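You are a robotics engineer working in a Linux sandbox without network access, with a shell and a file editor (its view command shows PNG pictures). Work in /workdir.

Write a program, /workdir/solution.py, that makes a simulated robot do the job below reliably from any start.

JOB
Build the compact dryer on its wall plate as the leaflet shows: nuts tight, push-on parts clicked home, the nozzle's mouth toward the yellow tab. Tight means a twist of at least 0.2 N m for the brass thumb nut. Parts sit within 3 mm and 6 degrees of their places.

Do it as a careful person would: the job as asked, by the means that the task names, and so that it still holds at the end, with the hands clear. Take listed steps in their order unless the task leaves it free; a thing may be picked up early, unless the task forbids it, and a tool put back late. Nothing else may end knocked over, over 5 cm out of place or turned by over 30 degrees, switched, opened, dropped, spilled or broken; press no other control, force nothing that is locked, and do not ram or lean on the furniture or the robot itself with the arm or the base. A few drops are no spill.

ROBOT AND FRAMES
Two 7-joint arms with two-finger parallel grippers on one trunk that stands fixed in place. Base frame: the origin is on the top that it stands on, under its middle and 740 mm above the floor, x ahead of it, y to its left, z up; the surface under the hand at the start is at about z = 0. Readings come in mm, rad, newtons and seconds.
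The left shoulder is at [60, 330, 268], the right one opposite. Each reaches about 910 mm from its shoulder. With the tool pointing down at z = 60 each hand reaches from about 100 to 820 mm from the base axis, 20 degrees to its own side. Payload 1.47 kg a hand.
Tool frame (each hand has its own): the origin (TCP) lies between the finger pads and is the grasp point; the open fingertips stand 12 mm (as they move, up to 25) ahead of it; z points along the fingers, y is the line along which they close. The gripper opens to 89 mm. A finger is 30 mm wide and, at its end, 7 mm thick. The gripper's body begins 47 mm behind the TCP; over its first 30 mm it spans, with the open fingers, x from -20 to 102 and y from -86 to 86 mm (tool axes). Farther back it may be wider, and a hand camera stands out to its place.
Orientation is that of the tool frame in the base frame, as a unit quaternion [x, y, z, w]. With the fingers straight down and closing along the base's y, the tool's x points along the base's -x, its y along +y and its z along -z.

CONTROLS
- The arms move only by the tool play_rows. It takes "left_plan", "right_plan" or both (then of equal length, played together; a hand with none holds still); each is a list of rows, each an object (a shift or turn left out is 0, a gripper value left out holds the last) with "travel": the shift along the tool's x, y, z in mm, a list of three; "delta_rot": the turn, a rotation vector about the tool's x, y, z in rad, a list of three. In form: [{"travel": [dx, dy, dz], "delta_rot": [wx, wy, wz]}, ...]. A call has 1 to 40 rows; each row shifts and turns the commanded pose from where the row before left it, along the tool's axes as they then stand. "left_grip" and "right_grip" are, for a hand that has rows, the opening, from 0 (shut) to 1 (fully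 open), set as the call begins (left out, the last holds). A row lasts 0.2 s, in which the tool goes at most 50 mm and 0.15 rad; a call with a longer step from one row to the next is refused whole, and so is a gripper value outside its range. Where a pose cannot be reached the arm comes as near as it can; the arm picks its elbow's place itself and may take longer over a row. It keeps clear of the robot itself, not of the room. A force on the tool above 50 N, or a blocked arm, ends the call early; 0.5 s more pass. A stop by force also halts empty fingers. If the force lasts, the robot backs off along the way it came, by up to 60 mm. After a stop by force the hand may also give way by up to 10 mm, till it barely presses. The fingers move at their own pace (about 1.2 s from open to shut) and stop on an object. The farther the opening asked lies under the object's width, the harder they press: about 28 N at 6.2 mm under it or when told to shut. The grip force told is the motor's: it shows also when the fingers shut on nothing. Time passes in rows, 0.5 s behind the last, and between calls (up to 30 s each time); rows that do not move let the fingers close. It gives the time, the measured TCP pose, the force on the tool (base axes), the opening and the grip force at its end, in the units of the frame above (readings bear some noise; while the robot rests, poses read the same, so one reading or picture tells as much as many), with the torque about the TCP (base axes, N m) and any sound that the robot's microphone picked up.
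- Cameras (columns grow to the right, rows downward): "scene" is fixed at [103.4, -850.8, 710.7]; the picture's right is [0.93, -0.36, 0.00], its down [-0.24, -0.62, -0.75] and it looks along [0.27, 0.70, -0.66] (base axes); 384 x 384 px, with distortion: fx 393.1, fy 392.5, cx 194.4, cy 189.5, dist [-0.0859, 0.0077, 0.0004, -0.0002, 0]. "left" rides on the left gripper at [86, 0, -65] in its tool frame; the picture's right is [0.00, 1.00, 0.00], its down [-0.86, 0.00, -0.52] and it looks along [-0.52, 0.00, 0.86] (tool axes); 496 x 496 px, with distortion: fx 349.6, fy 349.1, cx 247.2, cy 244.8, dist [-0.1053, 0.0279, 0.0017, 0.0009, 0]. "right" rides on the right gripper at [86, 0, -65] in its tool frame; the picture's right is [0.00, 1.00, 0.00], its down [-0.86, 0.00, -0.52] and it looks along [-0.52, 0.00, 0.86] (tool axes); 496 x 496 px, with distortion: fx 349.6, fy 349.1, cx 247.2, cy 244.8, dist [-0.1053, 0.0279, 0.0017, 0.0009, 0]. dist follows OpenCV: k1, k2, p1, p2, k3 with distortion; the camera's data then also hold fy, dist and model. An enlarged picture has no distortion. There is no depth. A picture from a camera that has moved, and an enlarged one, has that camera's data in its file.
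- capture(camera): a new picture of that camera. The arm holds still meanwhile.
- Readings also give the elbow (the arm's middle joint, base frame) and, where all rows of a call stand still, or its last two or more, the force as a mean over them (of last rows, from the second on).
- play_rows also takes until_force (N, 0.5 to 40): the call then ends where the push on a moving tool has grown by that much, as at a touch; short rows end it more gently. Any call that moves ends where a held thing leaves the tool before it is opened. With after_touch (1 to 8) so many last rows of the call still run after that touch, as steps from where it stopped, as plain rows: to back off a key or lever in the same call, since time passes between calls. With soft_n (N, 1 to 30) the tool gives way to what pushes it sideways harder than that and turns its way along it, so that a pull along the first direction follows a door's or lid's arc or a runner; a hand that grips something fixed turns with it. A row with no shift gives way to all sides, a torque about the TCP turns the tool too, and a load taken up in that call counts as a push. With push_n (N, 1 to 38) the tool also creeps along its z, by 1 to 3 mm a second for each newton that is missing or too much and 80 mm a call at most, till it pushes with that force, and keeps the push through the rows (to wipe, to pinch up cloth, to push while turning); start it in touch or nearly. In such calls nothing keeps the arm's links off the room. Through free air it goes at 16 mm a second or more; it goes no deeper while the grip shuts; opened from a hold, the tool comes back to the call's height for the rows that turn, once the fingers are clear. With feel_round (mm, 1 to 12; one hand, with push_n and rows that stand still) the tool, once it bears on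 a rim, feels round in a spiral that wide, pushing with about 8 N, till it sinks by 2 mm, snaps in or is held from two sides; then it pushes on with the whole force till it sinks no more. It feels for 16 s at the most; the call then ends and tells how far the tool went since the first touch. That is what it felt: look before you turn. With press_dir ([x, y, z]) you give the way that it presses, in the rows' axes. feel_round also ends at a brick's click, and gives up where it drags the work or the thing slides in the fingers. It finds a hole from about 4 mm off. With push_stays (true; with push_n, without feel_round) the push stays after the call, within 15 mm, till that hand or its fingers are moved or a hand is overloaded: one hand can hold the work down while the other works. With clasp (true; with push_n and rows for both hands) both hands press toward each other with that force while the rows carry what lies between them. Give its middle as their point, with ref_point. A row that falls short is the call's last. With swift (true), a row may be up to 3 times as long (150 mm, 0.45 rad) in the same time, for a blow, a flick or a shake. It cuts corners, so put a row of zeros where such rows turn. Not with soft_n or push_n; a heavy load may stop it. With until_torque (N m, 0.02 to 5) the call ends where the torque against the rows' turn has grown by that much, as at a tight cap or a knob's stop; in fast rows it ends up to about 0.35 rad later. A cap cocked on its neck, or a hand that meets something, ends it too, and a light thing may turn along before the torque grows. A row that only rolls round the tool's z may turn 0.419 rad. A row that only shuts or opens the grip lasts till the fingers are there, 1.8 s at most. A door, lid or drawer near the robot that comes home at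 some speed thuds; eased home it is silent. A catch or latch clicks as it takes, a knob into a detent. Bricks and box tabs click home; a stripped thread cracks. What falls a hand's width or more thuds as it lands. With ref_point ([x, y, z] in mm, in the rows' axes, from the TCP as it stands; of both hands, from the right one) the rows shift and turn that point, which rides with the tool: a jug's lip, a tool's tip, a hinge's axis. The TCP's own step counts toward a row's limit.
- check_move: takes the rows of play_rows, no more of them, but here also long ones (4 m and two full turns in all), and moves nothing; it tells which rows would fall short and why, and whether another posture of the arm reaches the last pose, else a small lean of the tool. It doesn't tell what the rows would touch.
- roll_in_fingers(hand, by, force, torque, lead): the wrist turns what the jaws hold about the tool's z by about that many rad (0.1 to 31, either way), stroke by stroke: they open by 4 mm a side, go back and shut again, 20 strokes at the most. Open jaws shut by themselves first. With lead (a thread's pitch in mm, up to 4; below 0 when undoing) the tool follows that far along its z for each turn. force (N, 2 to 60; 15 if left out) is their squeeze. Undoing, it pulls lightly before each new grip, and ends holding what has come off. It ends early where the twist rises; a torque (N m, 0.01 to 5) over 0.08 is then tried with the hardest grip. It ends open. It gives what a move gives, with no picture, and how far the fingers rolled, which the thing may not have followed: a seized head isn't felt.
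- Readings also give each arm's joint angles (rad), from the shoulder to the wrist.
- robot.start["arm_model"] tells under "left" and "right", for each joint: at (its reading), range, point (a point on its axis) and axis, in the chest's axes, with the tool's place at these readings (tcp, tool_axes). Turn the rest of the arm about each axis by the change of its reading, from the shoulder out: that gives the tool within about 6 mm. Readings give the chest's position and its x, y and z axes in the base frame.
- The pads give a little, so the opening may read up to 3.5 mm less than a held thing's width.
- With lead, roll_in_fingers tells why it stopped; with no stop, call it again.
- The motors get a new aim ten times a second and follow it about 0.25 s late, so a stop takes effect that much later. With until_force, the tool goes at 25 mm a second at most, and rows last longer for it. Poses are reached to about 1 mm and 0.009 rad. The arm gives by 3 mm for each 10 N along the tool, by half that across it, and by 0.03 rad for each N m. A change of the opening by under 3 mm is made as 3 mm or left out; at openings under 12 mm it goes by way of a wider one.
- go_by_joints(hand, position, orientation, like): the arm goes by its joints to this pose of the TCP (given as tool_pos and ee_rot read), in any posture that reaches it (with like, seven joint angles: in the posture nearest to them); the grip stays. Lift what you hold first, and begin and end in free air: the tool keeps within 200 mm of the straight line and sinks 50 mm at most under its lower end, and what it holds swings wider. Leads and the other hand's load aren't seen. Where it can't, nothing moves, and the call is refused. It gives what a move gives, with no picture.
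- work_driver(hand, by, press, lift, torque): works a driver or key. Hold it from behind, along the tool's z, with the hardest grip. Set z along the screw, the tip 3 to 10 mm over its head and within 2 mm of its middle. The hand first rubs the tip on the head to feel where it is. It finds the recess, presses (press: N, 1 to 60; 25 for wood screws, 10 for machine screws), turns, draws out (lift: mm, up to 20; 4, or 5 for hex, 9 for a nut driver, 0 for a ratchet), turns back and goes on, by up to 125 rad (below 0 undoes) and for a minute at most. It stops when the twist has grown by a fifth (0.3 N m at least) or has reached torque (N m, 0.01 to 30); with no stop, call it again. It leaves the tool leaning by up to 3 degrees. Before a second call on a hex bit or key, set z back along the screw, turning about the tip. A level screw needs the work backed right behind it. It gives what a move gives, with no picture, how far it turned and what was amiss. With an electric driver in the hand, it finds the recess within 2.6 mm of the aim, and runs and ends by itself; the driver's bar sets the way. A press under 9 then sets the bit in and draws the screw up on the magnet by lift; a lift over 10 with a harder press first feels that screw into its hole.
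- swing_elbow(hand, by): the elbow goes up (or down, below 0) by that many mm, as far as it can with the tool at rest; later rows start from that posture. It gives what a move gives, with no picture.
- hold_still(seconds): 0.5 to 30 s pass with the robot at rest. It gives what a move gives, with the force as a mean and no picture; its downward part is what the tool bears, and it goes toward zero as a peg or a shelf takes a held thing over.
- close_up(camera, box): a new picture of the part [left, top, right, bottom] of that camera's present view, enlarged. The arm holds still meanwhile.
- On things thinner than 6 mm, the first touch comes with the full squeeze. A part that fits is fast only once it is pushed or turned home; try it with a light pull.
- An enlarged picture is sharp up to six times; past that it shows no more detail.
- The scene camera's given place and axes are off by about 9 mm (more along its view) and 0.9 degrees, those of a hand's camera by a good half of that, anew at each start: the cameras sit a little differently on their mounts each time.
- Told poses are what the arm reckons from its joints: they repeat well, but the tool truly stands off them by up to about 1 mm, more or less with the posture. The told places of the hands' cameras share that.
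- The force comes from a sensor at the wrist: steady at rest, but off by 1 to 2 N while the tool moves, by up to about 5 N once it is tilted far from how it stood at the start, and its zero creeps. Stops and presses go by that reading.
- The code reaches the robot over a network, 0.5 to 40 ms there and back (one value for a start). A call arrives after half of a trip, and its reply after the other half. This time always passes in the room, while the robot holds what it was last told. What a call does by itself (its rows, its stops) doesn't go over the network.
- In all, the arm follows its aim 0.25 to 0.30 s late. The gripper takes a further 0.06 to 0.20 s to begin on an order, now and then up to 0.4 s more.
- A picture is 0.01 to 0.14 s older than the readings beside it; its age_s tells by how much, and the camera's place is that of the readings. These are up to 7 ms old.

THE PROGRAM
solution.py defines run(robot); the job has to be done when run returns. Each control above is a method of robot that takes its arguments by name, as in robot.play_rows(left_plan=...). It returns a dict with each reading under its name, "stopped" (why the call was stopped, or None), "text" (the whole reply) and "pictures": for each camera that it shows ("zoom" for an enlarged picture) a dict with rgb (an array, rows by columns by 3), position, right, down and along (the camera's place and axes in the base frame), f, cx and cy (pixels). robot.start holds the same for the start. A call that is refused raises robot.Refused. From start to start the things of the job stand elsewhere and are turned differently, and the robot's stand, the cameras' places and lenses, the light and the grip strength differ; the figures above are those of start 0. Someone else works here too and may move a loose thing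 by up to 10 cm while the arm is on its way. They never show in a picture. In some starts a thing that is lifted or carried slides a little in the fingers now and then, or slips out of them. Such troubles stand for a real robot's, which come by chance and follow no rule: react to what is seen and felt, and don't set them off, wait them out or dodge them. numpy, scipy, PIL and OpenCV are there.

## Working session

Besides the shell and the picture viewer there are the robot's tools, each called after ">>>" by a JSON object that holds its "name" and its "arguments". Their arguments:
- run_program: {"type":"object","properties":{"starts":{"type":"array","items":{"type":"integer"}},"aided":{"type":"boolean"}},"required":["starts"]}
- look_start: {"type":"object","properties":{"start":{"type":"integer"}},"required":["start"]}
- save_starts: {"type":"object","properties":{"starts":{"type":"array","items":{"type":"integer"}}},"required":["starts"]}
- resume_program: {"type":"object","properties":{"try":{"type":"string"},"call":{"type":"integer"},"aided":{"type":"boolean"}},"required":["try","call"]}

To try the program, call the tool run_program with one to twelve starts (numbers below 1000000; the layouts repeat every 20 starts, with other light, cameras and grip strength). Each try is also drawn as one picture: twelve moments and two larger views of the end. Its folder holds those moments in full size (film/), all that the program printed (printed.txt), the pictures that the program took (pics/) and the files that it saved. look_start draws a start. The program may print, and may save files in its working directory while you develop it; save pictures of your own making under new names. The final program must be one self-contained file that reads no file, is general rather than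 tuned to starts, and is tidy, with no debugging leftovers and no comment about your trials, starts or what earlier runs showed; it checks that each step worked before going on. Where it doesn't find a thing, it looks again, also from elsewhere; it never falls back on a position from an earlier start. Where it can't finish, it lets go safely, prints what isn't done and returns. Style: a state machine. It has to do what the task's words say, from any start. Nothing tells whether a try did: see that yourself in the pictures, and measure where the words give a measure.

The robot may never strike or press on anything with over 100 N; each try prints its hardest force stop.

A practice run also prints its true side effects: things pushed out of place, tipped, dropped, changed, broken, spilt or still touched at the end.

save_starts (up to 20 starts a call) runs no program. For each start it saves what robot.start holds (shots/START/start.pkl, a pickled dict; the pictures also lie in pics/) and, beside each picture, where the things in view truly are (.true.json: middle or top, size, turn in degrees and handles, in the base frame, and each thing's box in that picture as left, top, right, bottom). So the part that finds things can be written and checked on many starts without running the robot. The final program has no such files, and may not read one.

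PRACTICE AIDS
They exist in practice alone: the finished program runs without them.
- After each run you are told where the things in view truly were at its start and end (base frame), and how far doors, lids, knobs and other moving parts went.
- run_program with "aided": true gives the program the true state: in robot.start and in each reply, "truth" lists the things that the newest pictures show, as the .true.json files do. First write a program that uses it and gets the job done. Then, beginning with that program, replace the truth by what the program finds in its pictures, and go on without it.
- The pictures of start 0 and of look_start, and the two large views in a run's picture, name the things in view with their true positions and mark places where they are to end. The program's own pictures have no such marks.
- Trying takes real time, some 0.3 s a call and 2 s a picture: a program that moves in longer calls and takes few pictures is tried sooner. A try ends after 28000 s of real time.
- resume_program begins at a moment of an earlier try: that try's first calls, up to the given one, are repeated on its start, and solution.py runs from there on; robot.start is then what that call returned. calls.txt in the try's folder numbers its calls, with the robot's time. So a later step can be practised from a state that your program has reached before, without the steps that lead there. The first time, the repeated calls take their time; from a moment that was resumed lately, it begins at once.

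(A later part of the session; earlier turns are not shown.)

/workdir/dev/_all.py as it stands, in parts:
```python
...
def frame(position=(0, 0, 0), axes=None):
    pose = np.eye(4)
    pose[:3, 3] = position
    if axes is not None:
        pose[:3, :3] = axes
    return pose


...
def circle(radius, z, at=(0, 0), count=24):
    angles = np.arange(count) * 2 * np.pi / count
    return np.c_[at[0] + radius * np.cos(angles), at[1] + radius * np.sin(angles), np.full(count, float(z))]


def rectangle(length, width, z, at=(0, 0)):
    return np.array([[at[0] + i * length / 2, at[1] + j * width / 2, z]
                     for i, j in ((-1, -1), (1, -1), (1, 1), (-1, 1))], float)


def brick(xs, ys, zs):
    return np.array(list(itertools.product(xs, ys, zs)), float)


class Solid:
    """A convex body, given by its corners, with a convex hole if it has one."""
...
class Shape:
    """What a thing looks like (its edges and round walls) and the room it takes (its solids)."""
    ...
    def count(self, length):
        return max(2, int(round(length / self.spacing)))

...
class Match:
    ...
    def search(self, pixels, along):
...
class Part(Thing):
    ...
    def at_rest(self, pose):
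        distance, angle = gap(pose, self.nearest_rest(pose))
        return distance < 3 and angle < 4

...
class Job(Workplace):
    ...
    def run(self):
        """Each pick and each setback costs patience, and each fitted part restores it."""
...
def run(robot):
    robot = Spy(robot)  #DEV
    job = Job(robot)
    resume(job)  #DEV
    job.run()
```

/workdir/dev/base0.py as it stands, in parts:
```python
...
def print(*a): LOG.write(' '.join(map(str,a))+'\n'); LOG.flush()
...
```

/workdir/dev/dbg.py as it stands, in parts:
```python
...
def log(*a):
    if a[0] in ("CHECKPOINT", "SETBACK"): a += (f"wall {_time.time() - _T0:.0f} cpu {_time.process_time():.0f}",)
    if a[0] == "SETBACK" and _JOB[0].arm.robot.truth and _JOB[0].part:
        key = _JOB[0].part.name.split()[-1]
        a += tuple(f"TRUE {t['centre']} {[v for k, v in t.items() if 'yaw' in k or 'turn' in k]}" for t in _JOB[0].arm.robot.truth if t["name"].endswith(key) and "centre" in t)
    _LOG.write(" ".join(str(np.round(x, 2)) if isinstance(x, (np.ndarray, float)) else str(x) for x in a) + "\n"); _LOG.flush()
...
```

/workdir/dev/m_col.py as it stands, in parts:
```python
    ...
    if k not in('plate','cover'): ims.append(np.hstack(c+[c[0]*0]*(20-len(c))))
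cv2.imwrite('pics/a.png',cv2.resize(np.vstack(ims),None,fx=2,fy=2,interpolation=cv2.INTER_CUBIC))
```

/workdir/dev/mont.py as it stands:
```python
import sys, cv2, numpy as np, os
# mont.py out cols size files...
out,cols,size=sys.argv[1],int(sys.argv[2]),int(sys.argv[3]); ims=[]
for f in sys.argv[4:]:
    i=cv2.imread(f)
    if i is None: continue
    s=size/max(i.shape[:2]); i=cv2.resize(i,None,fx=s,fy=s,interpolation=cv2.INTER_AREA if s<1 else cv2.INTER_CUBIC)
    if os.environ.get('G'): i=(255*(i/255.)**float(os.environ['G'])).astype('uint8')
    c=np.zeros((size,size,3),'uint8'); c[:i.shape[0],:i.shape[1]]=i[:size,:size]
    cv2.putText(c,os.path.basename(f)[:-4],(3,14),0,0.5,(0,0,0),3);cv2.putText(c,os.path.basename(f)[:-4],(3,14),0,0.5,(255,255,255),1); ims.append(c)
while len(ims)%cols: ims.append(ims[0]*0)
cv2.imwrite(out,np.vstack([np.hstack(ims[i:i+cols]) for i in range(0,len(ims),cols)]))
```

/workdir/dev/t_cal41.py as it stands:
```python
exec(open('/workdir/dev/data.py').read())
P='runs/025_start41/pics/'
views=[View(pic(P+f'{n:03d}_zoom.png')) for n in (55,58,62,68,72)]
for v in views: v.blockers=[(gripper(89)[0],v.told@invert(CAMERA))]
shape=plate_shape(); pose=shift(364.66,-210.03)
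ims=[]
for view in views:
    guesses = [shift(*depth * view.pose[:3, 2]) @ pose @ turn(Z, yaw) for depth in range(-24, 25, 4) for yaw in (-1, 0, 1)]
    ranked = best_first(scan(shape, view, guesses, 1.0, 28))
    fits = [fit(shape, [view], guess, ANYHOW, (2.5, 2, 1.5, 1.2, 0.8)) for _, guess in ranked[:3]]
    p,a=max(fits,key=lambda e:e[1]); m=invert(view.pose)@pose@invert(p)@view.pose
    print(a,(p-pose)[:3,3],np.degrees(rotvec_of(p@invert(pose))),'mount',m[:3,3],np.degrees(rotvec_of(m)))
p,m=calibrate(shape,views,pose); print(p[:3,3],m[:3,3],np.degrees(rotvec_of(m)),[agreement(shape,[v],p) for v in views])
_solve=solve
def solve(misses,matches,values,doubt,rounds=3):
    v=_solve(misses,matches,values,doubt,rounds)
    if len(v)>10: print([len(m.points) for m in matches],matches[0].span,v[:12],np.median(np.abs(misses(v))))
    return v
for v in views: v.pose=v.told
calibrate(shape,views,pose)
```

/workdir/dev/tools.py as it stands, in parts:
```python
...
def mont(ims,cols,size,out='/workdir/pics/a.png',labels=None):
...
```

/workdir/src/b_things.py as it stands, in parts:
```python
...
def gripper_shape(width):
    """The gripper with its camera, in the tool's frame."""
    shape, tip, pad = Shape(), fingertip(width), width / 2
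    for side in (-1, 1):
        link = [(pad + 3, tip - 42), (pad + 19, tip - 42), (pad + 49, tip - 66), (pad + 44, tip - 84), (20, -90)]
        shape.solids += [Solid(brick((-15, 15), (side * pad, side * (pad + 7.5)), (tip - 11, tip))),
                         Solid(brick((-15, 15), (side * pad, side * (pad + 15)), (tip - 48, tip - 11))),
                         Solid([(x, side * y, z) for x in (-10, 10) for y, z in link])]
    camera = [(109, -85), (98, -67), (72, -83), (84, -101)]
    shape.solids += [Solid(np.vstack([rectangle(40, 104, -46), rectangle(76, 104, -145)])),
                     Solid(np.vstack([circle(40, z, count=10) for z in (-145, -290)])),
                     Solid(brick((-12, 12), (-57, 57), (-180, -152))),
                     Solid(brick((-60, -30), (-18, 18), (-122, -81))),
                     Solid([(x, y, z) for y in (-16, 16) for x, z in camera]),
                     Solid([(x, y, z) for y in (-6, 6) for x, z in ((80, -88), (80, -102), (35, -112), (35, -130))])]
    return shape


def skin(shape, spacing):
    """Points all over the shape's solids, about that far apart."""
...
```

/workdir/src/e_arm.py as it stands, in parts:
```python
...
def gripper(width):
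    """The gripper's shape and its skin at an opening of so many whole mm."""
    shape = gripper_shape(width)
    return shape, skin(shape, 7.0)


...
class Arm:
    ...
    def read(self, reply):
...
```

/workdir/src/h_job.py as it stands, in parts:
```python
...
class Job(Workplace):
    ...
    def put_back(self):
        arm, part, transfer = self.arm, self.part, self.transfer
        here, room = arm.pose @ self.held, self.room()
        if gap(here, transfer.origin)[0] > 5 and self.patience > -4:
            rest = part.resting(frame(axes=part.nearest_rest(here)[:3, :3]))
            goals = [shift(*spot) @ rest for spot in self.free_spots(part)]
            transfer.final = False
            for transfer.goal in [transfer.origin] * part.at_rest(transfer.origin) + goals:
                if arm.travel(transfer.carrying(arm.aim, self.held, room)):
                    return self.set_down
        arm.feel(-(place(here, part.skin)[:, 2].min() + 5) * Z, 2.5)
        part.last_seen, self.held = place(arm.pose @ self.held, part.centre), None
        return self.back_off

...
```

```bash
cd /workdir; python3 - <<'E'
def sub(f,a,b,n=1):
    s=open(f).read(); assert s.count(a)>=1,(f,a); open(f,'w').write(s.replace(a,b) if n==0 else s.replace(a,b,n))
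f='src/b_things.py'
sub(f,'''    """The gripper with its camera, in the tool's frame."""''','''    """The fingers and the body that they stand on, in the tool's frame."""''')
sub(f,'''    camera = [(109, -85), (98, -67), (72, -83), (84, -101)]
    shape.solids += [Solid(np.vstack([rectangle(40, 104, -46), rectangle(76, 104, -145)])),
                     Solid(np.vstack([circle(40, z, count=10) for z in (-145, -290)])),
                     Solid(brick((-12, 12), (-57, 57), (-180, -152))),
                     Solid(brick((-60, -30), (-18, 18), (-122, -81))),
                     Solid([(x, y, z) for y in (-16, 16) for x, z in camera]),
                     Solid([(x, y, z) for y in (-6, 6) for x, z in ((80, -88), (80, -102), (35, -112), (35, -130))])]
    return shape
''','''    shape.solids.append(Solid(np.vstack([rectangle(40, 104, -46), rectangle(76, 104, -145)])))
    return shape


def wrist_shape():
    """The camera and the rest of the hand, in the tool's frame."""
    shape, camera = Shape(), [(109, -85), (98, -67), (72, -83), (84, -101)]
    shape.solids += [Solid(np.vstack([circle(40, z, count=10) for z in (-145, -290)])),
                     Solid(brick((-12, 12), (-57, 57), (-180, -152))),
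                     Solid(brick((-60, -30), (-18, 18), (-122, -81))),
                     Solid([(x, y, z) for y in (-16, 16) for x, z in camera]),
                     Solid([(x, y, z) for y in (-6, 6) for x, z in ((80, -88), (80, -102), (35, -112), (35, -130))])]
    return shape
''')
sub('src/e_arm.py','''    """The gripper's shape and its skin at an opening of so many whole mm."""
    shape = gripper_shape(width)
    return shape, skin(shape, 7.0)''','''    """The gripper's shape, and the skin of the whole hand, at an opening of so many whole mm."""
    shape = gripper_shape(width)
    return shape, np.vstack([skin(shape, 7.0), skin(wrist_shape(), 7.0)])''')
sub('src/h_job.py','''[transfer.origin] * part.at_rest(transfer.origin) + goals:''','''[transfer.origin] + goals if part.at_rest(transfer.origin) else goals:''')
E
python3 dev/t_cal41.py | sed -n 6p; awk '/transfer cover/,0' runs/025_start43/log.txt | grep -v "^  miss\|^STATE" | cut -c1-200 | head -90
```

```text
[ 365.09 -210.3    -0.  ] [  3.92   2.37 -11.55] [0.19 0.39 0.35] [np.float64(0.8178851859812442), np.float64(0.7989489344549862), np.float64(0.8224909506678563), np.float64(0.822859517599677), np.float64(0.8089456258954809)]
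transfer cover left True 46 72 pick [ -8.6  386.73 122.25  14.06   0.     0.  ] put [-58.54 396.68 126.75 -21.64   0.    -0.  ] [315.42  -8.76   4.78]
inspect evidence 279.4 271.9 (np.float64(0.04238718073922066), np.float64(0.013225861233808053))
inspect 0.78 0.13
shows cover 0.72 0.95 [446.93 320.09  56.25] 1.0
  ov128
  #668 t1397.9 play l plan=1 grip=0.81 [442.6, 272.0, 162.9] F [0.4, -0.1, 0.1] w 71.6 e562 
  #669 t1400.7 play l plan=11 until_force=6 [443.6, 272.1, 122.6] F [0.5, 0.1, 0.0] w 71.6 e564 
grasp off 0.82 [-0.49 -0.05 -0.88]
  #671 t1402.5 play l plan=2 grip=0.38 [443.6, 272.2, 122.7] F [0.8, 0.0, 0.0] w 45.3 e564 
  #673 t1405.7 play l plan=12 [365.3, 196.5, 218.7] F [0.3, 0.2, -2.9] w 45.0 e540 
  #674 t1409.5 play l plan=12 [266.9, -8.8, 223.5] F [0.4, 0.1, -3.0] w 44.3 e552 J[ 0.1 -0.4  0.9  2.3  0.3  1.1 -0.6] 
hold firm 0.24 [-0.54  0.04  0.14] [ 0.06 -0.31  0.19]
hold loose 0.3 [22.97 -0.1  -5.7 ] [-0.11  8.95  0.08]
  ov129
  #676 t1411.8 play l plan=1 [267.1, -9.0, 217.7] F [0.4, 0.4, -2.6] w 44.3 e553 J[ 0.1 -0.4  0.9  2.3  0.3  1.1 -0.6] 
  #677 t1420.0 play l plan=40 until_force=4 [267.1, -9.8, 147.0] F [0.3, 0.2, -2.2] w 44.3 e560 J[ 0.  -0.2  1.   2.4  0.3  0.8 -0.6] stopped in row 38 (left hand): FORCE
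touch 0 21.27 [ 0.3  0.2 -2.2] [-0.07 -1.2 ]
  #678 t1423.3 play l plan=14 push_n=6 [269.1, -10.3, 143.4] F [2.3, -0.8, 3.2] w 44.3 e560 J[ 0.  -0.2  1.   2.4  0.2  0.8 -0.6] 
  #679 t1424.4 play l plan=11 until_force=4 [268.7, -10.1, 143.4] F [2.6, -0.9, -3.1] w 44.3 e560 J[ 0.  -0.2  1.   2.4  0.2  0.8 -0.6] stopped in row 3 (left hand): FORCE
touch 0.8 17.9 [ 2.6 -0.9 -3.1] [ 1.53 -1.5 ]
  #680 t1428.6 play l plan=18 push_n=6 [269.2, -10.7, 143.2] F [3.9, -1.3, 2.5] w 44.3 e560 J[ 0.  -0.2  1.   2.4  0.2  0.8 -0.6] 
  #681 t1429.7 play l plan=11 until_force=4 [268.6, -10.3, 143.3] F [2.4, -0.7, -1.9] w 44.3 e560 J[ 0.  -0.2  1.   2.4  0.2  0.8 -0.6] stopped in row 3 (left hand): FORCE
touch 1.6 17.66 [ 2.4 -0.7 -1.9] [ 1.43 -1.7 ]
  #682 t1434.7 play l plan=22 push_n=6 [269.0, -10.5, 143.2] F [4.4, -1.5, 3.8] w 44.3 e561 J[ 0.  -0.2  1.   2.4  0.2  0.8 -0.6] 
  #683 t1435.8 play l plan=11 until_force=4 [268.3, -10.4, 143.3] F [3.1, -1.1, -1.4] w 44.3 e560 J[ 0.  -0.2  1.   2.4  0.2  0.8 -0.6] stopped in row 3 (left hand): FORCE
touch 2.4 17.66 [ 3.1 -1.1 -1.4] [ 1.13 -1.8 ]
  #684 t1441.6 play l plan=26 push_n=6 [268.9, -10.4, 143.4] F [3.2, -1.1, 2.2] w 44.3 e561 J[ 0.  -0.2  1.   2.4  0.2  0.8 -0.6] 
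  #685 t1442.6 play l plan=11 until_force=4 [268.6, -9.9, 143.4] F [2.3, -0.6, -1.9] w 44.3 e560 J[ 0.1 -0.2  1.   2.4  0.2  0.8 -0.6] stopped in row 2 (left hand): FORCE
touch 3.2 17.65 [ 2.3 -0.6 -1.9] [ 1.43 -1.3 ]
  #686 t1444.8 play l plan=8 [268.8, -10.8, 221.9] F [0.3, 0.0, -3.1] w 44.3 e554 J[ 0.1 -0.4  0.8  2.3  0.3  1.1 -0.6] 
SETBACK the cover did not find its seat wall 1052 cpu 176 TRUE [317.0, -13.0, 151.0] [-95.0]
  #687 t1445.8 play l plan=2 grip=0.38 [268.7, -10.7, 221.4] F [0.1, 0.0, -3.0] w 44.3 e554 J[ 0.1 -0.4  0.8  2.3  0.3  1.1 -0.6] 
```

```bash
cd /workdir; for s in 43 44 45 48 58; do echo $s; awk '/transfer cover/,/STATE verify cover/' runs/025_start$s/log.txt | grep "^hold\|^touch\|  ov\|grip=0.38\|^pushed\|plan=1[0-9] \[" | cut -c1-130| head -12; done; python3 - <<'E'
import glob,subprocess,re
fs=[]
for s in (43,44,45,48,58):
    L=open(f'/workdir/runs/025_start{s}/log.txt').read(); L=L[L.index('transfer cover'):]; L=L[L.index('hold firm'):]
    n=re.search(r'  ov(\d+)',L).group(1); fs+=glob.glob(f'/workdir/runs/025_start{s}/ov/{n}_*.jpg')
subprocess.run(['python3','dev/mont.py','pics/a.png','3','440',*fs])
E
```

```text
43
  ov128
  #671 t1402.5 play l plan=2 grip=0.38 [443.6, 272.2, 122.7] F [0.8, 0.0, 0.0] w 45.3 e564 
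  #673 t1405.7 play l plan=12 [365.3, 196.5, 218.7] F [0.3, 0.2, -2.9] w 45.0 e540 
  #674 t1409.5 play l plan=12 [266.9, -8.8, 223.5] F [0.4, 0.1, -3.0] w 44.3 e552 J[ 0.1 -0.4  0.9  2.3  0.3  1.1 -0.6] 
hold firm 0.24 [-0.54  0.04  0.14] [ 0.06 -0.31  0.19]
hold loose 0.3 [22.97 -0.1  -5.7 ] [-0.11  8.95  0.08]
  ov129
touch 0 21.27 [ 0.3  0.2 -2.2] [-0.07 -1.2 ]
touch 0.8 17.9 [ 2.6 -0.9 -3.1] [ 1.53 -1.5 ]
touch 1.6 17.66 [ 2.4 -0.7 -1.9] [ 1.43 -1.7 ]
touch 2.4 17.66 [ 3.1 -1.1 -1.4] [ 1.13 -1.8 ]
touch 3.2 17.65 [ 2.3 -0.6 -1.9] [ 1.43 -1.3 ]
44
  ov104
  #517 t1112.0 play l plan=2 grip=0.38 [349.0, 351.1, 121.8] F [-0.1, 0.0, 1.2] w 45.1 e540 
hold firm 0.82 [0.13 0.61 0.07] [-0.19  0.05  0.1 ]
hold loose 0.82 [0.13 0.64 0.08] [-0.21  0.05  0.09]
  ov105
touch 0 2.5 [ 0.9 -0.1 -1.5] [-0.18 -0.12]
pushed 2.34 [ 0.6  0.4 -0.9]
45
  ov115
  #584 t1241.6 play l plan=2 grip=0.38 [544.8, 458.8, 121.5] F [0.3, 0.3, -0.4] w 45.3 e540 
  #586 t1245.4 play l plan=14 [493.6, 360.2, 216.6] F [0.6, -0.1, -3.4] w 45.3 e565 
  #587 t1248.7 play l plan=14 [448.1, 175.4, 219.7] F [0.9, -0.5, -3.7] w 45.3 e566 
  #588 t1252.1 play l plan=14 [317.3, 43.5, 222.6] F [0.9, -0.4, -3.3] w 45.3 e564 
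hold firm 0.78 [-0.52  0.54 -0.15] [ 0.27  0.12 -0.07]
hold loose 0.79 [-0.51  0.39 -0.23] [ 0.37  0.13 -0.07]
  ov116
touch 0 1.75 [-1.7 -0.1 -2.1] [-0.56 -1.46]
pushed 1.65 [-1.6 -0.4 -2.6]
48
  ov096
  #458 t994.5 play l plan=2 grip=0.38 [498.2, 491.5, 123.4] F [-0.2, -0.2, -0.8] w 45.2 e552 
  #460 t998.1 play l plan=14 [456.5, 394.6, 219.8] F [0.1, 0.3, -3.7] w 45.2 e565 
  #461 t1001.3 play l plan=13 [427.2, 220.5, 222.2] F [0.1, 0.2, -3.6] w 45.2 e563 
  #462 t1004.4 play l plan=13 [315.1, 93.2, 224.4] F [-0.3, 0.1, -3.7] w 45.2 e555 
hold firm 0.82 [-1.3   0.68  0.15] [-0.06 -0.01 -0.16]
hold loose 0.82 [-1.33  0.69  0.17] [-0.07 -0.03 -0.15]
  ov097
hold firm 0.83 [ 0.1   0.45 -0.15] [-0.02  0.04  0.09]
hold loose 0.83 [ 0.15  0.46 -0.18] [-0.02  0.06  0.08]
  ov098
touch 0 1.95 [-0.2  0.2 -2.9] [-0.25 -0.77]
58
  ov118
  #564 t1212.5 play l plan=2 grip=0.38 [347.0, 377.5, 123.4] F [-0.5, -0.3, 1.0] w 45.2 e550 
hold firm 0.85 [-0.62 -0.38  0.09] [-0.1   0.08  0.02]
hold loose 0.85 [-0.63 -0.36  0.1 ] [-0.11  0.08  0.02]
  ov119
touch 0 2.52 [-0.1 -0.2 -1.1] [ 0.44 -0.76]
pushed 2.52 [-0.4 -0.1 -0.9]
```

View /workdir/pics/a.png

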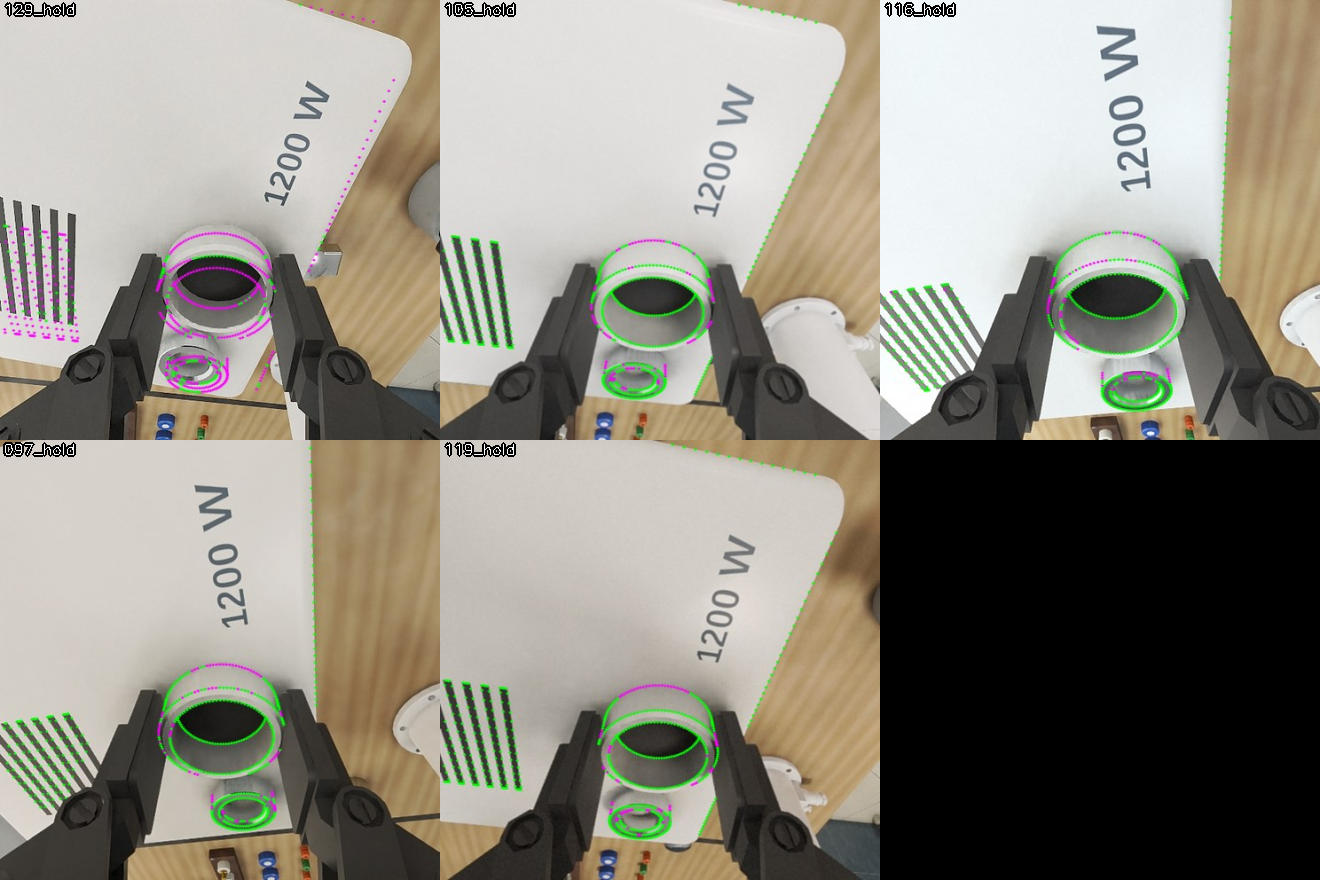

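```bash
cd /workdir; for s in 44 48 58 45 43; do echo $s; grep -A1 "^shows nozzle\|^inspect" runs/025_start$s/log.txt | awk '/shows nozzle/{print p2; print p1; printf "%s ", $0; getline; print} {p2=p1; p1=$0}' | grep -v "^--\|^  ov\|^$" | cut -c1-140 | head -16; grep -A8 "STATE grasp nozzle" runs/025_start$s/log.txt | grep "grasp off"; grep -A12 "STATE align nozzle" runs/025_start$s/log.txt | grep "^hold"; grep -A12 "STATE verify nozzle" runs/025_start$s/log.txt | grep "^verify"; done
```

```text
44
shows nozzle 0.12 0.61 [ 178.3  -508.65   21.  ] 1.0   ov006
shows nozzle 0.08 0.95 [ 439.33 -508.25   21.  ] 1.0   ov011
shows nozzle 0.07 0.59 [ -82.7  -167.56   21.  ] 1.0   ov012
shows nozzle 0.68 0.65 [202.91 378.53  21.  ] 1.0   ov017
inspect evidence 68.97 70.11 (np.float64(0.039848930168970405), np.float64(0.12347323589680693))
inspect 0.92 2.47
shows nozzle 0.62 0.47 [202.1  378.    21.05] 1.0   ov113
shows nozzle 0.71 0.85 [202.77 377.79  21.01] 1.0   ov114
shows nozzle 0.21 0.24 [410.94 662.89  21.  ] 1.0   ov115
inspect evidence 70.29 69.83 (np.float64(0.03406320438179777), np.float64(0.008266392408502358))
inspect 1.13 0.61
shows nozzle 0.63 0.47 [202.47 378.13  21.09] 1.0   ov120
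shows nozzle 0.13 0.58 [-76.74  93.06  21.  ] 1.0   ov121
shows nozzle 0.68 0.85 [203.12 377.79  21.01] 1.0   ov122
shows nozzle 0.2 0.24 [411.63 662.88  21.  ] 1.0   ov123
inspect evidence 67.09 67.42 (np.float64(0.06104664569999161), np.float64(0.04483084851343593))
48
shows nozzle 0.16 0.6 [ 176.34 -503.67   21.  ] 1.0   ov006
shows nozzle 0.15 0.35 [ -62.26 -142.15   21.  ] 1.0   ov008
shows nozzle 0.12 0.95 [ 459.95 -508.96   21.  ] 1.0   ov009
shows nozzle 0.11 0.58 [-84.09 146.83  21.  ] 1.0   ov016
shows nozzle 0.69 0.64 [177.42 464.33  21.02] 1.0   ov017
inspect evidence 54.69 55.87 (np.float64(0.1253209918570313), np.float64(0.1887874538435342))
inspect 0.75 0.78
shows nozzle 0.58 0.53 [177.23 463.67  21.05] 1.0   ov106
shows nozzle 0.1 0.55 [ 83.27 123.84  21.  ] 1.0   ov107
shows nozzle 0.67 0.85 [177.14 463.24  21.01] 1.0   ov108
shows nozzle 0.21 0.22 [414.01 663.66  21.  ] 1.0   ov109
shows nozzle 0.23 0.24 [409.75 710.56  21.  ] 1.0   ov110
inspect evidence 68.12 68.16 (np.float64(0.028544942154290865), np.float64(0.016433262847644355))
inspect 0.46 0.35
shows nozzle 0.62 0.53 [177.45 463.88  21.1 ] 1.0   ov119
inspect evidence 60.63 62.9 (np.float64(0.06886577404190447), np.float64(0.8853477498990144))
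grasp off 0.65 [-0.17  0.46  0.41]
grasp off 0.5 [-0.5  -0.17 -0.33]
hold firm 0.7 [ 0.04  0.97 -0.27] [0.03 0.34 0.05]
hold loose 0.7 [ 0.22  0.93 -0.38] [0.1  0.43 0.12]
verify 0.55 [ 0.02 -0.21 -0.75] [-1.    0.24  0.3 ] loose 0.57 [-0.02 -0.38 -0.8 ] [-1.68  0.24  0.85] True
58
shows nozzle 0.26 0.61 [278.04 365.15  21.  ] 1.0   ov011
shows nozzle 0.56 0.54 [163.13 472.35  21.  ] 1.0   ov013
shows nozzle 0.62 0.7 [163.48 471.28  20.98] 1.0   ov016
inspect evidence 60.4 61.43 (np.float64(0.11481617507152102), np.float64(1.5769604667104142))
inspect 0.51 0.37
shows nozzle 0.59 0.53 [163.02 471.56  21.03] 1.0   ov127
shows nozzle 0.19 0.61 [ 76.97 109.96  21.  ] 1.0   ov128
shows nozzle 0.65 0.86 [163.81 471.56  21.01] 1.0   ov129
shows nozzle 0.27 0.12 [365.54 593.21  21.  ] 1.0   ov130
shows nozzle 0.23 0.15 [365.84 659.37  21.  ] 1.0   ov131
inspect evidence 89.75 87.49 (np.float64(0.0062578700949439785), np.float64(0.22263237292479052))
inspect 0.58 0.55
shows nozzle 0.68 0.53 [162.94 471.8   21.14] 1.0   ov140
inspect evidence 63.15 63.15 (np.float64(0.02098137538389752), np.float64(0.011277731056706155))
inspect 1.21 0.69
shows nozzle 0.61 0.66 [320.1  401.16  21.02] 1.0   ov142
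grasp off 0.75 [ 0.33  0.21 -1.57]
grasp off 0.61 [ 0.04  0.45 -1.72]
hold firm 0.71 [-0.27 -0.35 -0.13] [ 0.12  0.22 -0.65]
hold loose 0.7 [-0.19 -0.43 -0.2 ] [ 0.3   0.25 -0.62]
verify 0.49 [0.07 0.26 0.38] [ 0.51  0.06 -0.94] loose 0.48 [0.03 0.76 0.33] [ 2.37  0.42 -2.43] True
45
shows nozzle 0.19 0.66 [ 151.06 -551.93   21.  ] 1.0   ov010
shows nozzle 0.12 0.57 [ -68.54 -179.24   21.  ] 1.0   ov013
shows nozzle 0.16 0.58 [-77.78 118.71  21.  ] 1.0   ov017
shows nozzle 0.66 0.76 [274.95 277.94  20.99] 1.0   ov019
inspect evidence 50.63 48.05 (np.float64(0.16084597578305204), np.float64(1.9650435652833407))
inspect 0.91 0.37
shows nozzle 0.57 0.66 [274.91 277.01  21.01] 1.0   ov124
grasp off 0.63 [ 1.43 -1.08 -0.02]
hold firm 0.78 [-0.46  0.24 -0.2 ] [ 0.   -0.42  0.13]
hold loose 0.78 [-0.42  0.24 -0.25] [ 0.   -0.42  0.19]
hold firm 0.68 [-0.07  0.2  -0.  ] [-0.05  0.11 -0.59]
hold loose 0.68 [-0.07  0.23 -0.  ] [-0.13  0.15 -0.69]
verify 0.53 [ 0.34 -0.98 -0.11] [-0.47  0.51 -2.16] loose 0.55 [ 0.25 -1.21 -0.3 ] [-0.63  0.73 -2.38] True
43
shows nozzle 0.1 0.46 [381.02 258.93  21.  ] 1.0   ov008
shows nozzle 0.69 0.61 [141.6   99.64  21.01] 1.0   ov009
```

```bash
cd /workdir; python3 - <<'E'
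import glob,re,collections,numpy as np
D=collections.defaultdict(list)
for f in glob.glob('runs/02[2-5]_*/log.txt'):
    for l in open(f):
        m=re.match(r'shows (.*?) ([-\d.]+) ([-\d.]+) \[(.*)\] (.*)',l)
        if m: D[m.group(1)].append((float(m.group(2)),float(m.group(3))))
for k,v in D.items():
    v=np.array(v); h=np.histogram(v[:,0],np.arange(0,1.01,0.1))[0]
    mid=sorted((round(a,2),round(t,2)) for a,t in v.tolist() if 0.3<a<0.6)
    print(k,h,mid[:26])
E
```

```text
fan housing [ 0  0  0  0  0  0 15 17  0  0] []
fan [ 0  1  0  0  0  0 10  5 12  0] []
motor [ 3 15  1  2  0  0  1 13 11  1] [(0.38, 0.27), (0.38, 0.71)]
terminal block [ 0  0  1  0  0  1  2  4 29 14] [(0.55, 0.94)]
thumb nut [ 1  0  0  4  8  1  0  5 37  4] [(0.36, 0.82), (0.38, 0.88), (0.39, 0.75), (0.39, 0.77), (0.42, 0.91), (0.43, 0.6), (0.43, 0.6), (0.44, 0.94), (0.45, 0.91), (0.45, 0.94), (0.47, 0.88), (0.48, 0.7), (0.52, 0.85)]
nozzle [19 18 10  1  2  6 27  6  0  0] [(0.34, 0.68), (0.41, 0.71), (0.44, 0.68), (0.52, 0.68), (0.56, 0.54), (0.57, 0.66), (0.58, 0.53), (0.58, 0.79), (0.59, 0.53)]
fuse carrier [ 0  0  1  0  0  0  1  2 26 23] []
button cap [0 0 0 0 0 0 0 5 7 4] []
capacitor [ 11  12 168  76  19   2   1   4  26   1] [(0.31, 0.1), (0.31, 0.33), (0.31, 0.35), (0.31, 0.35), (0.31, 0.35), (0.31, 0.38), (0.31, 0.4), (0.31, 0.5), (0.31, 0.56), (0.31, 0.57), (0.32, 0.1), (0.32, 0.19), (0.32, 0.31), (0.32, 0.39), (0.32, 0.44), (0.32, 0.53), (0.32, 0.59), (0.33, 0.08), (0.33, 0.17), (0.33, 0.4), (0.33, 0.51), (0.33, 0.56), (0.33, 0.66), (0.34, 0.11), (0.34, 0.17), (0.34, 0.18)]
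cover [2 0 1 1 2 3 4 8 1 0] [(0.31, 0.51), (0.44, 0.53), (0.49, 0.97), (0.56, 0.94), (0.57, 0.93)]
heater [ 0  0  0  0  0  0  7 11  5  3] []
air filter [0 0 0 1 0 0 8 8 3 0] [(0.35, 0.69)]
timer [ 0  0  0  0  0  2  1 12 18  8] [(0.51, 0.89), (0.55, 0.92)]
```

```bash
cd /workdir; grep -A1 "^shows thumb nut 0.[345]\|^shows nozzle 0.[34]\|^shows capacitor 0.[456]\|^shows cover 0.[345]\|^shows air filter 0.3\|^shows motor 0.3" runs/02[2-5]_*/log.txt | grep -v "^--" | paste - - | sed 's/runs.//g; s/.log.txt//g' | cut -c1-120 | awk '{print}' | head -60
```

```text
023_start22:shows nozzle 0.44 0.68 [320.3  380.46  21.04] 1.0	023_start22-  ov115
023_start24:shows thumb nut 0.39 0.75 [248.26 -52.41  12.4 ] -0.0	023_start24-  ov095
023_start24:shows thumb nut 0.39 0.77 [248.8  -49.55  12.4 ] -0.0	023_start24-  ov096
023_start24:shows thumb nut 0.42 0.91 [243.77 -56.33  12.41] 0.0	023_start24-  ov097
023_start24:shows thumb nut 0.43 0.6 [253.44 -44.05  12.39] 0.0	023_start24-  ov098
023_start24:shows thumb nut 0.44 0.94 [245.83 -54.03  12.4 ] 0.0	023_start24-  ov099
023_start24:shows thumb nut 0.43 0.6 [243.74 -57.97   9.9 ] -1.0	023_start24-  ov100
023_start24:shows thumb nut 0.45 0.94 [247.01 -55.02  12.4 ] -0.0	023_start24-  ov101
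023_start24:shows thumb nut 0.52 0.85 [248.39 -54.31  12.39] -0.0	023_start24-  ov102
023_start24:shows thumb nut 0.48 0.7 [245.68 -55.51   9.9 ] -1.0	023_start24-  ov103
023_start24:shows thumb nut 0.47 0.88 [244.33 -52.81  12.4 ] 0.0	023_start24-  ov104
023_start24:shows thumb nut 0.45 0.91 [242.59 -50.33  12.41] 0.0	023_start24-  ov105
023_start24:shows thumb nut 0.38 0.88 [243.37 -51.21  12.44] 0.0	023_start24-  ov106
023_start37:shows motor 0.38 0.27 [  24.43 -501.18   23.  ] -0.0	023_start37-  ov005
023_start37:shows nozzle 0.34 0.68 [  19.4  -523.91   21.  ] 1.0	023_start37-  ov006
023_start37:shows nozzle 0.41 0.71 [ -37.41 -523.96   21.  ] 1.0	023_start37-  ov008
023_start37:shows motor 0.38 0.71 [ -29.9  -501.11   23.  ] 0.0	023_start37-  ov009
024_start22:shows capacitor 0.41 0.34 [412.76 578.83  13.5 ] 0.0	024_start22-  ov096
024_start22:shows capacitor 0.41 0.61 [ 78.58 523.53  13.5 ] 0.0	024_start22-  ov161
024_start22:shows capacitor 0.44 0.57 [-64.27 -40.82  13.5 ] 0.0	024_start22-  ov166
024_start22:shows capacitor 0.43 0.33 [412.73 576.81  13.5 ] 0.0	024_start22-  ov202
024_start22:shows capacitor 0.43 0.3 [413.06 577.39  13.5 ] 0.0	024_start22-  ov284
024_start22:shows capacitor 0.42 -0.05 [ -33.98 -280.6    13.5 ] 0.0	024_start22-  ov288
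024_start22:shows capacitor 0.41 0.11 [427.22 643.18  13.5 ] -0.0	024_start22-  ov299
024_start22:shows capacitor 0.44 0.77 [ -60.72 -495.34   13.5 ] -0.0	024_start22-  ov300
024_start22:shows capacitor 0.4 0.16 [ -31.63 -336.13   13.5 ] -0.0	024_start22-  ov362
024_start22:shows capacitor 0.42 0.37 [413.74 589.09  26.  ] -1.0	024_start22-  ov391
024_start22:shows capacitor 0.4 0.33 [403.96 628.26  13.5 ] -0.0	024_start22-  ov410
024_start22:shows capacitor 0.49 0.75 [564.12 523.02  13.5 ] 0.0	024_start22-  ov417
024_start22:shows capacitor 0.41 -0.12 [403.24 507.16  13.5 ] 0.0	024_start22-  ov422
024_start22:shows capacitor 0.4 0.45 [402.92 589.15  13.5 ] -0.0	024_start22-  ov450
024_start22:shows capacitor 0.4 0.17 [414.2  751.76  13.5 ] -0.0	024_start22-  ov473
024_start22:shows capacitor 0.41 0.25 [418.92 752.38  13.5 ] 0.0	024_start22-  ov480
024_start22:shows capacitor 0.4 0.39 [413.41 577.4   13.5 ] 0.0	024_start22-  ov529
024_start22:shows capacitor 0.4 0.11 [426.68 627.57  13.5 ] 0.0	024_start22-  ov530
024_start22:shows capacitor 0.43 0.78 [ -60.51 -495.54   13.5 ] -0.0	024_start22-  ov544
024_start26:shows cover 0.44 0.53 [ 163.39 -497.03   55.9 ] 1.0	024_start26-  ov005
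024_start26:shows capacitor 0.57 1.0 [198.26 102.79  13.53] 0.0	024_start26-  ov089
025_start43:shows thumb nut 0.36 0.82 [ 253.61 -206.92   12.4 ] 0.0	025_start43-  ov007
025_start43:shows air filter 0.35 0.69 [ 270.07 -189.85    9.  ] -1.0	025_start43-  ov016
025_start45:shows cover 0.57 0.93 [514.9  420.95  56.2 ] 1.0	025_start45-  ov115
025_start48:shows cover 0.49 0.97 [463.11 464.62  55.91] 1.0	025_start48-  ov015
025_start48:shows cover 0.56 0.94 [460.03 462.8   56.15] 1.0	025_start48-  ov096
025_start58:shows cover 0.31 0.51 [372.42 419.88  55.9 ] 1.0	025_start58-  ov010
025_start58:shows capacitor 0.59 0.81 [84.25  6.95 26.01] 1.0	025_start58-  ov062
```

```bash
cd /workdir; python3 - <<'E'
import glob,re,collections,numpy as np
D=collections.defaultdict(lambda:collections.defaultdict(list))
for f in glob.glob('runs/02[2-5]_*/log.txt'):
    part=None;st=None
    for l in open(f):
        if l.startswith('STATE'): st=l.split()[1]; part=' '.join(l.split()[2:])
        if l.startswith('hold firm'): a=float(l.split()[2])
        if l.startswith('hold loose'): D[part]['hold'].append(max(a,float(l.split()[2])))
        if l.startswith('grasp off'): D[part]['grasp'].append(float(l.split()[2]))
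        if l.startswith('verify'): D[part]['verify'].append(float(l.split()[1]))
        if l.startswith('shows') and st=='inspect': D[part]['insp'].append(float(re.search(r' ([\d.]+) [-\d.]+ \[',l).group(1)))
for k,v in D.items():
    print(f'{k:15}',' | '.join(f"{a} {np.sort(b)[:3].round(2)} {np.median(b):.2f}" for a,b in sorted(v.items())))
E
python3 dev/mont.py pics/a.png 3 400 runs/025_start43/ov/007*.jpg runs/025_start43/ov/016*.jpg runs/025_start44/ov/113*.jpg
```

```text
fuse carrier    grasp [0.86 0.87 0.88] 0.93 | hold [0.68 0.73 0.75] 0.84 | insp [0.26 0.69 0.77] 0.89 | verify [0.69 0.8  0.82] 0.87
terminal block  grasp [0.74 0.82 0.84] 0.91 | hold [0.69 0.72 0.72] 0.79 | insp [0.55 0.79 0.79] 0.87 | verify [0.69 0.72 0.72] 0.74
timer           grasp [0.81 0.86 0.86] 0.92 | hold [0.66 0.67 0.69] 0.82 | insp [0.69 0.71 0.74] 0.83 | verify [0.81 0.82 0.84] 0.85
motor           grasp [0.82 0.82 0.84] 0.87 | hold [0.81 0.81 0.83] 0.86 | insp [0.7  0.74 0.75] 0.77 | verify [0.69 0.74 0.76] 0.78
capacitor       grasp [0.51 0.67 0.86] 0.91 | hold [0.79 0.81 0.83] 0.88 | insp [0.57 0.59 0.73] 0.84 | verify [0.65 0.76 0.79] 0.80
fan             grasp [0.74 0.81 0.83] 0.87 | hold [0.73 0.78 0.78] 0.81 | insp [0.13 0.64 0.64] 0.69 | verify [0.66 0.67 0.71] 0.73
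fan housing     grasp [0.63 0.63 0.66] 0.76 | hold [0.64 0.67 0.67] 0.72 | insp [0.62 0.62 0.62] 0.69 | verify [0.35 0.37 0.38] 0.42
thumb nut       grasp [0.38 0.85 0.87] 0.90 | hold [0.52 0.89 0.91] 0.92 | insp [0.01 0.42 0.43] 0.87 | verify [0.65 0.68 0.75] 0.80
air filter      grasp [0.8 0.8 0.8] 0.81 | hold [0.74 0.79 0.8 ] 0.81 | insp [0.71 0.72 0.75] 0.77 | verify [0.64 0.65 0.67] 0.68
heater          grasp [0.75 0.78 0.81] 0.86 | hold [0.77 0.78 0.8 ] 0.85 | insp [0.64 0.64 0.64] 0.79 | verify [0.8  0.81 0.82] 0.82
cover           grasp [0.75 0.77 0.8 ] 0.81 | hold [0.3  0.79 0.82] 0.82 | insp [0.56 0.57 0.6 ] 0.62 | verify [0.75 0.76 0.81] 0.81
button cap      grasp [0.88 0.88 0.9 ] 0.90 | hold [0.86 0.87 0.88] 0.88 | insp [0.8  0.82 0.87] 0.87 | verify [0.73 0.75 0.79] 0.79
nozzle          grasp [0.5  0.6  0.61] 0.63 | hold [0.64 0.68 0.7 ] 0.71 | insp [0.44 0.52 0.57] 0.61 | verify [0.49 0.53 0.53] 0.53
```

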